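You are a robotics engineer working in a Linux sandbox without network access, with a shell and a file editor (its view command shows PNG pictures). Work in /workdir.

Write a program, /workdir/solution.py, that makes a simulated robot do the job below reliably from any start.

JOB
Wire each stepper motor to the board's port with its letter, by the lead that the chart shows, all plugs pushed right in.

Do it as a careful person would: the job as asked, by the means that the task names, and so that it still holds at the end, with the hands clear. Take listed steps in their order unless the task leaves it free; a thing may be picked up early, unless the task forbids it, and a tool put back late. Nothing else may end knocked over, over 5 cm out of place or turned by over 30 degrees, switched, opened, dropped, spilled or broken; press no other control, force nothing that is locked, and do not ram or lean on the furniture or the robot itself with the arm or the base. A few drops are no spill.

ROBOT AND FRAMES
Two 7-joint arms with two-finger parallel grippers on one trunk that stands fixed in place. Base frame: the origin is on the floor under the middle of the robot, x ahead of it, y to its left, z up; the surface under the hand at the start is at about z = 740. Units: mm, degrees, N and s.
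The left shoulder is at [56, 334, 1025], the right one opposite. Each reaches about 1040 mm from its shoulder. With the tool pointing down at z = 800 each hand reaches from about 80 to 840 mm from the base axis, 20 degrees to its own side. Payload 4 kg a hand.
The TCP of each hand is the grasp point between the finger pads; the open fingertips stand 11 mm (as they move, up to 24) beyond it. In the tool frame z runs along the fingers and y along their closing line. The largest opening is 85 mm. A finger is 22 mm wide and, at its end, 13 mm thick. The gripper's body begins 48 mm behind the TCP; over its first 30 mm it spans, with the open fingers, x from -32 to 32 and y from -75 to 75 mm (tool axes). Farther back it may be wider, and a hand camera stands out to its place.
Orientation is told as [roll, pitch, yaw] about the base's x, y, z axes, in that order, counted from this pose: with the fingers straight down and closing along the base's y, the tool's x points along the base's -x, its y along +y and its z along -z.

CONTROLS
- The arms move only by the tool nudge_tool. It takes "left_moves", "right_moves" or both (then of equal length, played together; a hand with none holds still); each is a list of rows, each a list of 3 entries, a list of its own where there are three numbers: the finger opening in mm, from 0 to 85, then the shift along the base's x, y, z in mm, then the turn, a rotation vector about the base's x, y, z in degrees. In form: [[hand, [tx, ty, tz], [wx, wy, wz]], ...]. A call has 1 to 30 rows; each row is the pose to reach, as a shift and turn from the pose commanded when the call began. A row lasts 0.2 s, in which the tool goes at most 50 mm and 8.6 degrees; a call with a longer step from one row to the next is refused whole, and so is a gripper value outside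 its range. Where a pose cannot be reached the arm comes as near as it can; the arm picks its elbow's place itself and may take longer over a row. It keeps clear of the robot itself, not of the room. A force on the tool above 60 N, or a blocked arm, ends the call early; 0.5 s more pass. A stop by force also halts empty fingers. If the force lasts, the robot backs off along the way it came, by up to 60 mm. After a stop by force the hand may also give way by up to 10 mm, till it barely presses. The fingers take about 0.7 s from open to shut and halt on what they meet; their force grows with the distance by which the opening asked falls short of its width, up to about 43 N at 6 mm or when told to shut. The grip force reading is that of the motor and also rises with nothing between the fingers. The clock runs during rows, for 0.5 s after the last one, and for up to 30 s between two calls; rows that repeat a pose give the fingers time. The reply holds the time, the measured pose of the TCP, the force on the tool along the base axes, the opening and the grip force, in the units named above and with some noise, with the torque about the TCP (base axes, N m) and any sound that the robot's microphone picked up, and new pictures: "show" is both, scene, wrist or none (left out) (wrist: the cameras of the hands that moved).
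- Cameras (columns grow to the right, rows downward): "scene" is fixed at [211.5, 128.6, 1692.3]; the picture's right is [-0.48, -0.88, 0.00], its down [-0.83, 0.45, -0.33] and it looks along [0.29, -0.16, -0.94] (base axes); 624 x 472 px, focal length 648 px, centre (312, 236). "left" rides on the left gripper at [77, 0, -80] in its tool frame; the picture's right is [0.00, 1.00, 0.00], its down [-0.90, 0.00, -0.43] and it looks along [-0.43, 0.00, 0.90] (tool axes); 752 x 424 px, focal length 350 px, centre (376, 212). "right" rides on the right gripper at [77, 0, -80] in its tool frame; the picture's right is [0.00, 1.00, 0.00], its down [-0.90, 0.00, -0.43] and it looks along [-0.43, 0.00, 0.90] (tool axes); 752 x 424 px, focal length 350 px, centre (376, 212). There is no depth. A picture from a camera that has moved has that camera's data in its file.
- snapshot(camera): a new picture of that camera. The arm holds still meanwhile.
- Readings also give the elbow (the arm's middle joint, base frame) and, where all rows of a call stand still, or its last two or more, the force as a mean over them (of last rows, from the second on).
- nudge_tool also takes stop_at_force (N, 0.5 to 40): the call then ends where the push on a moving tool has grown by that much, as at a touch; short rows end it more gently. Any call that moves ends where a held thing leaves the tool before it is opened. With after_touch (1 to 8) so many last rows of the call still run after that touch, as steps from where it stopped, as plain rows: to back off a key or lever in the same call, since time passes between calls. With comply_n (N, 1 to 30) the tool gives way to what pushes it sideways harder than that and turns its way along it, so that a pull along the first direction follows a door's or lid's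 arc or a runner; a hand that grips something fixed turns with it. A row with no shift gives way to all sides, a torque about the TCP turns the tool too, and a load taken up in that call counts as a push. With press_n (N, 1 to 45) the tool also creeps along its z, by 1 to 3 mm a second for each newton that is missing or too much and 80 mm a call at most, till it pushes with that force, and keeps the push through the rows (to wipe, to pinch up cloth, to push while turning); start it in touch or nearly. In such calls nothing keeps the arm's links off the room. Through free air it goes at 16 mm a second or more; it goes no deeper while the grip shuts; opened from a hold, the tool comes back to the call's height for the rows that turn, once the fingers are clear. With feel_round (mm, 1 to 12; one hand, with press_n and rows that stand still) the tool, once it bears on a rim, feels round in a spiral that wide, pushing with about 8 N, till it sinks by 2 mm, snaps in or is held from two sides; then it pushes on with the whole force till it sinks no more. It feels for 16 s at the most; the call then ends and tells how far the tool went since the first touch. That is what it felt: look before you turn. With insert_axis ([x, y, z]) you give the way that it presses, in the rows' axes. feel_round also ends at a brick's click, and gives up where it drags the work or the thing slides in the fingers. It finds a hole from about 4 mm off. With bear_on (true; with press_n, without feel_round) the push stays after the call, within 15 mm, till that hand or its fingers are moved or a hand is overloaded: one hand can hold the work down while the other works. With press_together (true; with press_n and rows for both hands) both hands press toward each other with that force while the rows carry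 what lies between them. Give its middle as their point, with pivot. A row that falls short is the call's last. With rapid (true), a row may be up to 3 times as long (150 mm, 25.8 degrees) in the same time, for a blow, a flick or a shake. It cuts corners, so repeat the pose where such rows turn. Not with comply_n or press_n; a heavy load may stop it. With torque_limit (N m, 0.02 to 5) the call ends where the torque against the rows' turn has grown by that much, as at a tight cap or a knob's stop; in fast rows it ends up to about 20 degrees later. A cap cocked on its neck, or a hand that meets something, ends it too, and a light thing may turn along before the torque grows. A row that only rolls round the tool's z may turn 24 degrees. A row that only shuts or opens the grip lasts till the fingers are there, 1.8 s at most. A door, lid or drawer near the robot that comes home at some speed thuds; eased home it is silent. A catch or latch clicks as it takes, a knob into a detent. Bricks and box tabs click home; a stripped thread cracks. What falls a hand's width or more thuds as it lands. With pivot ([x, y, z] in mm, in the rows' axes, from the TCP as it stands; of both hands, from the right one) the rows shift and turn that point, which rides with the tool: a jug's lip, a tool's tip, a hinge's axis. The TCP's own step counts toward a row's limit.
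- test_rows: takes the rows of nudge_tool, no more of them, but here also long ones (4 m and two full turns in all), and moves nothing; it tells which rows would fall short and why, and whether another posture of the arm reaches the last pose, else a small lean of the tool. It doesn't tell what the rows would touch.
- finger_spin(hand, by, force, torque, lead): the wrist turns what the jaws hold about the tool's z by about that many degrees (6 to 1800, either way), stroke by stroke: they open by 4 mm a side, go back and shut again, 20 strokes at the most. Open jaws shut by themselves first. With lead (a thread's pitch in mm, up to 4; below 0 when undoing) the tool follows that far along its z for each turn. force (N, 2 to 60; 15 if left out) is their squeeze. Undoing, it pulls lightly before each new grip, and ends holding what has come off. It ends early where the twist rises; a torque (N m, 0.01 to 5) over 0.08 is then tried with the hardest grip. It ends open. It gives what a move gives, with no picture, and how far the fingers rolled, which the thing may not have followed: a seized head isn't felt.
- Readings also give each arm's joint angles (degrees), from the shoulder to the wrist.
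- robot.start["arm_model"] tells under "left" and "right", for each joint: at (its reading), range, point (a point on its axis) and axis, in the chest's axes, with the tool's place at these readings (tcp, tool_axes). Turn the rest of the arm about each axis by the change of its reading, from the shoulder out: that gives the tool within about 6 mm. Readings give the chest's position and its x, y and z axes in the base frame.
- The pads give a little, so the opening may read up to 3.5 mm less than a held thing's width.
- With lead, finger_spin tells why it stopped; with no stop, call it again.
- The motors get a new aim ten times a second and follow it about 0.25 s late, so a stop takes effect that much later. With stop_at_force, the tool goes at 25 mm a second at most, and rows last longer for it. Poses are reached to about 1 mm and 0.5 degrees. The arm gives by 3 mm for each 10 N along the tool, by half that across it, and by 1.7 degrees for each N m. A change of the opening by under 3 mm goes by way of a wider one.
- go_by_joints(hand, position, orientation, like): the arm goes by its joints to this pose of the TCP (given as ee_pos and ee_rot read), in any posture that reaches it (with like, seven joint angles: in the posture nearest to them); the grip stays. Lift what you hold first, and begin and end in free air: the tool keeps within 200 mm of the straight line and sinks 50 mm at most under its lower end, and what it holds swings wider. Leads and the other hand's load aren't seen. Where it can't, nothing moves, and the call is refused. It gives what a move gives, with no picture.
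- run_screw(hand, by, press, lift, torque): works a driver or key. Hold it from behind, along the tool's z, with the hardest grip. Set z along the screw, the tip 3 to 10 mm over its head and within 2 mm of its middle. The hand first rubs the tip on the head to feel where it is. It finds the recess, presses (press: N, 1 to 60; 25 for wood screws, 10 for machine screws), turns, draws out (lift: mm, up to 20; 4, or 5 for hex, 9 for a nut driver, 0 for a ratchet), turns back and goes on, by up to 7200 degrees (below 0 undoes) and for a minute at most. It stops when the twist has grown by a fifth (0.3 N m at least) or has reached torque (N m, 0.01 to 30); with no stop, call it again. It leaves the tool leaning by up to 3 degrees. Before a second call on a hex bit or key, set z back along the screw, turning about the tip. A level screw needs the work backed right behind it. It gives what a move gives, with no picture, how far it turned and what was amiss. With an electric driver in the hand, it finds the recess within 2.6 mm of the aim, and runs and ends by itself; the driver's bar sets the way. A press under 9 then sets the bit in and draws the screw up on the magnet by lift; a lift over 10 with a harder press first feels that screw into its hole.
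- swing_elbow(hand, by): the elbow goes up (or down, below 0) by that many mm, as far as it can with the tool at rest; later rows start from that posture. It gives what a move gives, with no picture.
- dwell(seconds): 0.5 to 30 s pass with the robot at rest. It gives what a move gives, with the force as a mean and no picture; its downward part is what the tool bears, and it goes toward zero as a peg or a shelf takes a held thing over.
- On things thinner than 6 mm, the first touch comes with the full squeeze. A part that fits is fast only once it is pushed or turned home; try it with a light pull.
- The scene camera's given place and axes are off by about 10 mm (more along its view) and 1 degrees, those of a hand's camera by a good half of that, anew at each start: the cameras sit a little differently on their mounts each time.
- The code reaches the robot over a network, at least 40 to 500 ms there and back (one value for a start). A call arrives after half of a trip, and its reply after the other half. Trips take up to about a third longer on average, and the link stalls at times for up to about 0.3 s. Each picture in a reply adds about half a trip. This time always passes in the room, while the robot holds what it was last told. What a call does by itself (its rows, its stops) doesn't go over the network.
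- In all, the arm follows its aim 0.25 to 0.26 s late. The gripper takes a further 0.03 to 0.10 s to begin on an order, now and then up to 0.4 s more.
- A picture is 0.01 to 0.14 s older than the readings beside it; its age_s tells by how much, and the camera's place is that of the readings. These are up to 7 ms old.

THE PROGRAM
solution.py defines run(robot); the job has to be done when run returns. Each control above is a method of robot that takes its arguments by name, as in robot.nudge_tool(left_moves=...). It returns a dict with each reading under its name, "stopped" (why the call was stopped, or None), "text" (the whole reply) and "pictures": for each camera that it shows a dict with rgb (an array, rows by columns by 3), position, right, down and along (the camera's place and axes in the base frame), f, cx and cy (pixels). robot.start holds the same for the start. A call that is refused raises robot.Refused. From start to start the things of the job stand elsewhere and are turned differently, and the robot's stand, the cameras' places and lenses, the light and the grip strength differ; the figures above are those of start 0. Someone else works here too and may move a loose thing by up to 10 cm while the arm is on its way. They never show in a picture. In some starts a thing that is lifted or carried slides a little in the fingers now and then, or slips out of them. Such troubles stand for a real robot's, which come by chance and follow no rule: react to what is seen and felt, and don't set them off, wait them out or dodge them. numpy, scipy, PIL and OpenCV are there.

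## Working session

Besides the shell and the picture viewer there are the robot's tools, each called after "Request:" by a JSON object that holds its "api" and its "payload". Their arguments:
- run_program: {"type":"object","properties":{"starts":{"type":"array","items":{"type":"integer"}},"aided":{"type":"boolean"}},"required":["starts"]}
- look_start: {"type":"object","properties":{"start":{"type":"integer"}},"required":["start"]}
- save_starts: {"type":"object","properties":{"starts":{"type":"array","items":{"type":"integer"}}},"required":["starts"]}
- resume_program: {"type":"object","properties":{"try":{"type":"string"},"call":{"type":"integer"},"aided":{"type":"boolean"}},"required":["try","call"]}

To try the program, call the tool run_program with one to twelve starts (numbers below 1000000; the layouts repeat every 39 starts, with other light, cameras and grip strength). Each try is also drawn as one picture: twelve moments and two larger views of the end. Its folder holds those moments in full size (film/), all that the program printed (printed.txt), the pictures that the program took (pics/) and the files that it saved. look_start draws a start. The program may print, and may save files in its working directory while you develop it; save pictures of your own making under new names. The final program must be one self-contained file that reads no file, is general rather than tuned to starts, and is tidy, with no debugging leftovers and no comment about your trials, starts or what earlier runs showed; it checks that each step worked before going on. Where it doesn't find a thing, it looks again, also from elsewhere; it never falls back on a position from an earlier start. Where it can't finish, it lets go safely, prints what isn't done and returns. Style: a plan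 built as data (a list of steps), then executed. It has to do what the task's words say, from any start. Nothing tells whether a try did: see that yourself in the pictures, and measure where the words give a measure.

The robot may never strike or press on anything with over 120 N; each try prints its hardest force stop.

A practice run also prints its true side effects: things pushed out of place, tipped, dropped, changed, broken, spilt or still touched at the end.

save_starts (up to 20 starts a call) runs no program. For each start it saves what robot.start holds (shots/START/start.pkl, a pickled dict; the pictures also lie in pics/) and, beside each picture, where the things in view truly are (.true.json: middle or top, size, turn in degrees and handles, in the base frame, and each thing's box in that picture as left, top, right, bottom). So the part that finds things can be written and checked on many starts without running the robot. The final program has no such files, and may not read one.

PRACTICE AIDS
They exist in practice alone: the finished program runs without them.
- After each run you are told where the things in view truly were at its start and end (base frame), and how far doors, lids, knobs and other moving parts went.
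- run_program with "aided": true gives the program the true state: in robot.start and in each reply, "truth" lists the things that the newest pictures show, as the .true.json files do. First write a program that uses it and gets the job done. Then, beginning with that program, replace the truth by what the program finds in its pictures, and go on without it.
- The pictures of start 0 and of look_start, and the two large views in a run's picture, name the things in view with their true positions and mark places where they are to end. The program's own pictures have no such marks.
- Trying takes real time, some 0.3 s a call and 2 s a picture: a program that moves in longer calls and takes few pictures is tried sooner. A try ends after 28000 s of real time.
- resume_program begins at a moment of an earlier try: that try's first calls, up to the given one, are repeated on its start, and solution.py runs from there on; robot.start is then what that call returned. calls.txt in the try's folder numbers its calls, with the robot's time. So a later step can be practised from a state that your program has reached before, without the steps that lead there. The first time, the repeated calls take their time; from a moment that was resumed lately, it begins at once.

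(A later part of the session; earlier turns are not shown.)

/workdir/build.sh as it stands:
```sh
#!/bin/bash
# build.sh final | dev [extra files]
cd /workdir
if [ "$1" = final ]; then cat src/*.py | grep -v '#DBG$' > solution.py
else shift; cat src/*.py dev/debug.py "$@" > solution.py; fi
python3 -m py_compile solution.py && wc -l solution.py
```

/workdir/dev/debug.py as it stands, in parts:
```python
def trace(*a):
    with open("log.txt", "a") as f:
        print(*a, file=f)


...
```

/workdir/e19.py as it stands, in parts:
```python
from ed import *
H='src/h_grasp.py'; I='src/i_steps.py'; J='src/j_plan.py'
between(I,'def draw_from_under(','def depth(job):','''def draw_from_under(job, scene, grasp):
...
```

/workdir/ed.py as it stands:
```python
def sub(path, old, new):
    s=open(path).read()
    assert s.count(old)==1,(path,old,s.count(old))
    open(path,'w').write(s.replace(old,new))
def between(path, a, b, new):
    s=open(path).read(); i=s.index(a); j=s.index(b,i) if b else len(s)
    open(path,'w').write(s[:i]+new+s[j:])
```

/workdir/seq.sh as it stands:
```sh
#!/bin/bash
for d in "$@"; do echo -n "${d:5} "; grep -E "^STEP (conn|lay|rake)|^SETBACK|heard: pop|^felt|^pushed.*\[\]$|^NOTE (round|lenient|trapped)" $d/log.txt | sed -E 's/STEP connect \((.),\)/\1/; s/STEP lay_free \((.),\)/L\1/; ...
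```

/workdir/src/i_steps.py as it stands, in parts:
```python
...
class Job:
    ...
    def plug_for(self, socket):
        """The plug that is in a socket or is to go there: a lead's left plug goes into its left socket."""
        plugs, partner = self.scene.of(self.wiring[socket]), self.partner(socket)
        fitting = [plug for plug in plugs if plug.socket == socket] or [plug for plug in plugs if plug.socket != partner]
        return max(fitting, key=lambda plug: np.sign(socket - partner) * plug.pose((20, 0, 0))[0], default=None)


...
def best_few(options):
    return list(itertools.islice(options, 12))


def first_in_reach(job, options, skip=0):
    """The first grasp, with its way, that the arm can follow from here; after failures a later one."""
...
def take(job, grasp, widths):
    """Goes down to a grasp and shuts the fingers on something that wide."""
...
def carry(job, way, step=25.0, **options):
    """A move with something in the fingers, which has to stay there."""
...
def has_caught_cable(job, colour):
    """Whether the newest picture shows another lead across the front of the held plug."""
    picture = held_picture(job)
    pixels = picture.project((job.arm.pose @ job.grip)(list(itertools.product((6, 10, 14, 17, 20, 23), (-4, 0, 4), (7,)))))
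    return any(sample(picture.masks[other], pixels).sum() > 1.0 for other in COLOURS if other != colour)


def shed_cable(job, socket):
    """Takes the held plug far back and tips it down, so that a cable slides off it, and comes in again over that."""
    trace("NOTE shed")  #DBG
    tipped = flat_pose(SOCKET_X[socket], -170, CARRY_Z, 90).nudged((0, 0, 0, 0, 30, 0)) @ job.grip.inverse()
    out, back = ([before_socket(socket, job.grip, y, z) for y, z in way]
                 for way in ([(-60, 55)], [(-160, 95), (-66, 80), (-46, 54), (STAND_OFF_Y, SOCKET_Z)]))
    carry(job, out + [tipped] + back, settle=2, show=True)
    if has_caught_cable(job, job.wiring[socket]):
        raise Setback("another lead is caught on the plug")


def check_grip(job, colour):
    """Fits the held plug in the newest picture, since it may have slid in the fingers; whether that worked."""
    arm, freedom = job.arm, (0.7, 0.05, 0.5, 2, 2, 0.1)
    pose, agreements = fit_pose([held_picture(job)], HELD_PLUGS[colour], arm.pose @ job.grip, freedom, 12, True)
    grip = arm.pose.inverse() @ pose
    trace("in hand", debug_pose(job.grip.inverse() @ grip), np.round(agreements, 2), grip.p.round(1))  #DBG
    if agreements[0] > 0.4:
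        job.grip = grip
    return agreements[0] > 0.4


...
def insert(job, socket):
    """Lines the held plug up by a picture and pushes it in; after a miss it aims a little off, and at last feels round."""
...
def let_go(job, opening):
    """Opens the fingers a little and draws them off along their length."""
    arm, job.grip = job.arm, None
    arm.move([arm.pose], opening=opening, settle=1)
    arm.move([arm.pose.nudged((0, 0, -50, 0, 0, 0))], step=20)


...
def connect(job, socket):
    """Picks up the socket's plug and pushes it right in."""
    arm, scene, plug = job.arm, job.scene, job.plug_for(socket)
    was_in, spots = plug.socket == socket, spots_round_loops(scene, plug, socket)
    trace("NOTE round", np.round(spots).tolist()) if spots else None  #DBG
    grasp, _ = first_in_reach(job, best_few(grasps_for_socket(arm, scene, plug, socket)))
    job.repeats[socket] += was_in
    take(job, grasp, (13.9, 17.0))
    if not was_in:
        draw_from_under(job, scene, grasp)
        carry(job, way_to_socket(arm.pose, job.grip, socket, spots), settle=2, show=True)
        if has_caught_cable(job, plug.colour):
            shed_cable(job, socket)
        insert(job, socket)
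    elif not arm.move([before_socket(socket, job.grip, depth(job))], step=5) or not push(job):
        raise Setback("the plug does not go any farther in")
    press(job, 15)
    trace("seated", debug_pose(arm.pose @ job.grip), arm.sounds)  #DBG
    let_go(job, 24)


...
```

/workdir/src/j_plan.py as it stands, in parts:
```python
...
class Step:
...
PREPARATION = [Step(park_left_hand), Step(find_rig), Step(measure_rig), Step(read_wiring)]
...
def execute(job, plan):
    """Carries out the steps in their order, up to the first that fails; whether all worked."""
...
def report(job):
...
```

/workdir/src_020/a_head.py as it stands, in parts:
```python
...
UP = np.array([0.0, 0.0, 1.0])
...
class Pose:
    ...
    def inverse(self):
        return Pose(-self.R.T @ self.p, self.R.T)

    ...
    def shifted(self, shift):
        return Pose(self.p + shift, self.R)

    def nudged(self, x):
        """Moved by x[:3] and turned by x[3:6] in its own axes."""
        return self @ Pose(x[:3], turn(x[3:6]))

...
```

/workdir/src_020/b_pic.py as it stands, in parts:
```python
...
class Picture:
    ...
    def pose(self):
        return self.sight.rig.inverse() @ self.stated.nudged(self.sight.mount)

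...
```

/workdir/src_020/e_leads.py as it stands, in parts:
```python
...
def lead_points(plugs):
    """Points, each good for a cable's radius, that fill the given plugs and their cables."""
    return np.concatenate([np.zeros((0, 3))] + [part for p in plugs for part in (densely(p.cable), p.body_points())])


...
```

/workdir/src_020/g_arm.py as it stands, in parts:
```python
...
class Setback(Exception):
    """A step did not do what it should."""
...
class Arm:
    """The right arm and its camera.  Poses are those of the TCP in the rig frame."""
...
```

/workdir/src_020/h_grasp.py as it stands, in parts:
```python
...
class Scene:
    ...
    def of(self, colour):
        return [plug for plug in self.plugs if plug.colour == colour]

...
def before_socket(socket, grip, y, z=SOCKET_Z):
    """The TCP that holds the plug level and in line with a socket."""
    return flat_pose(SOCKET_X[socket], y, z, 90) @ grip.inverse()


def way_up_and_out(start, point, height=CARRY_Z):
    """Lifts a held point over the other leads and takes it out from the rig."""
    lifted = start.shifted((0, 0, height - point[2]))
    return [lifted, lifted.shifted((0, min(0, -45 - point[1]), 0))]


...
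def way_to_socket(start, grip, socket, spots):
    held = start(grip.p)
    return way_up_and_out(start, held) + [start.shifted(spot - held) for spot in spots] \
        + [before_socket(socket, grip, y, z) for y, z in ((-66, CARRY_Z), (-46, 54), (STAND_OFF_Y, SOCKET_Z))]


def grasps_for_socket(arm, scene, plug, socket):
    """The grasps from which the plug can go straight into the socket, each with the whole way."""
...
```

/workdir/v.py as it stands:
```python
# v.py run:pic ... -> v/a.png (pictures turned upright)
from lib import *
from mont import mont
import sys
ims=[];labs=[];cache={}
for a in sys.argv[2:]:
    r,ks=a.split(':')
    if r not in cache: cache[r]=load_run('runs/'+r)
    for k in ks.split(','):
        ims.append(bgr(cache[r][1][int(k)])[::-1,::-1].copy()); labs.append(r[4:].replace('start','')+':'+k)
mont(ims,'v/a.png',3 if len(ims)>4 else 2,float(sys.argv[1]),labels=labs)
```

Request:
{"api": "resume_program", "payload": {"try": "020_start191", "call": 210}}

```text
start 191: the program ran to its end; ended at 876 s after 198 calls; force stops 0; side effects: none; picture: runs/021_start191/film.png
truly, at the start (base frame, mm): green motor lead middle [432.0, -181.0, 743.0]; green plug middle [306.0, -49.0, 746.0], turned 44.0 degrees; green plug middle [557.0, -313.0, 746.0], turned -136.0 degrees; red motor lead middle [578.0, -143.0, 744.0]; red plug middle [509.0, 24.0, 747.0], turned 17.0 degrees; red plug middle [670.0, -300.0, 746.0], turned -147.0 degrees; yellow motor lead middle [464.0, -19.0, 743.0]; yellow plug middle [358.0, 128.0, 746.0], turned 41.0 degrees; yellow plug middle [568.0, -169.0, 746.0], turned -142.0 degrees; blue motor lead middle [517.0, -68.0, 744.0]; blue plug middle [348.0, -21.0, 747.0], turned 93.0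 degrees; blue plug middle [655.0, -180.0, 746.0], turned -139.0 degrees; wiring chart middle [716.0, 158.0, 873.0], turned -45.0 degrees; printed robot hand middle [818.0, -343.0, 818.0], turned -45.0 degrees
truly, at the end (base frame, mm): green motor lead middle [577.0, -149.0, 758.0]; green plug middle [553.0, -15.0, 780.0], turned -45.0 degrees; green plug middle [704.0, -166.0, 780.0], turned -45.0 degrees; red motor lead middle [496.0, -40.0, 773.0]; red plug middle [478.0, 61.0, 780.0], turned -45.0 degrees; red plug middle [528.0, 10.0, 780.0], turned -45.0 degrees; yellow motor lead middle [552.0, -107.0, 763.0]; yellow plug middle [604.0, -66.0, 780.0], turned -45.0 degrees; yellow plug middle [655.0, -116.0, 780.0], turned -45.0 degrees; blue motor lead middle [458.0, -23.0, 763.0]; blue plug middle [428.0, 110.0, 780.0], turned -45.0 degrees; blue plug middle [579.0, -41.0, 780.0], turned -45.0 degrees; wiring chart middle [716.0, 158.0, 873.0], turned -45.0 degrees
truly, parts that move: little finger link turns from 0 (shut) to 95 (open) degrees: 85 at the start, 85 to 85 on the way, 85 at the end; little finger tip turns from 0 (shut) to 95 (open) degrees: 85 at the start, 85 to 85 on the way, 85 at the end
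All eight plugs are right in.
```

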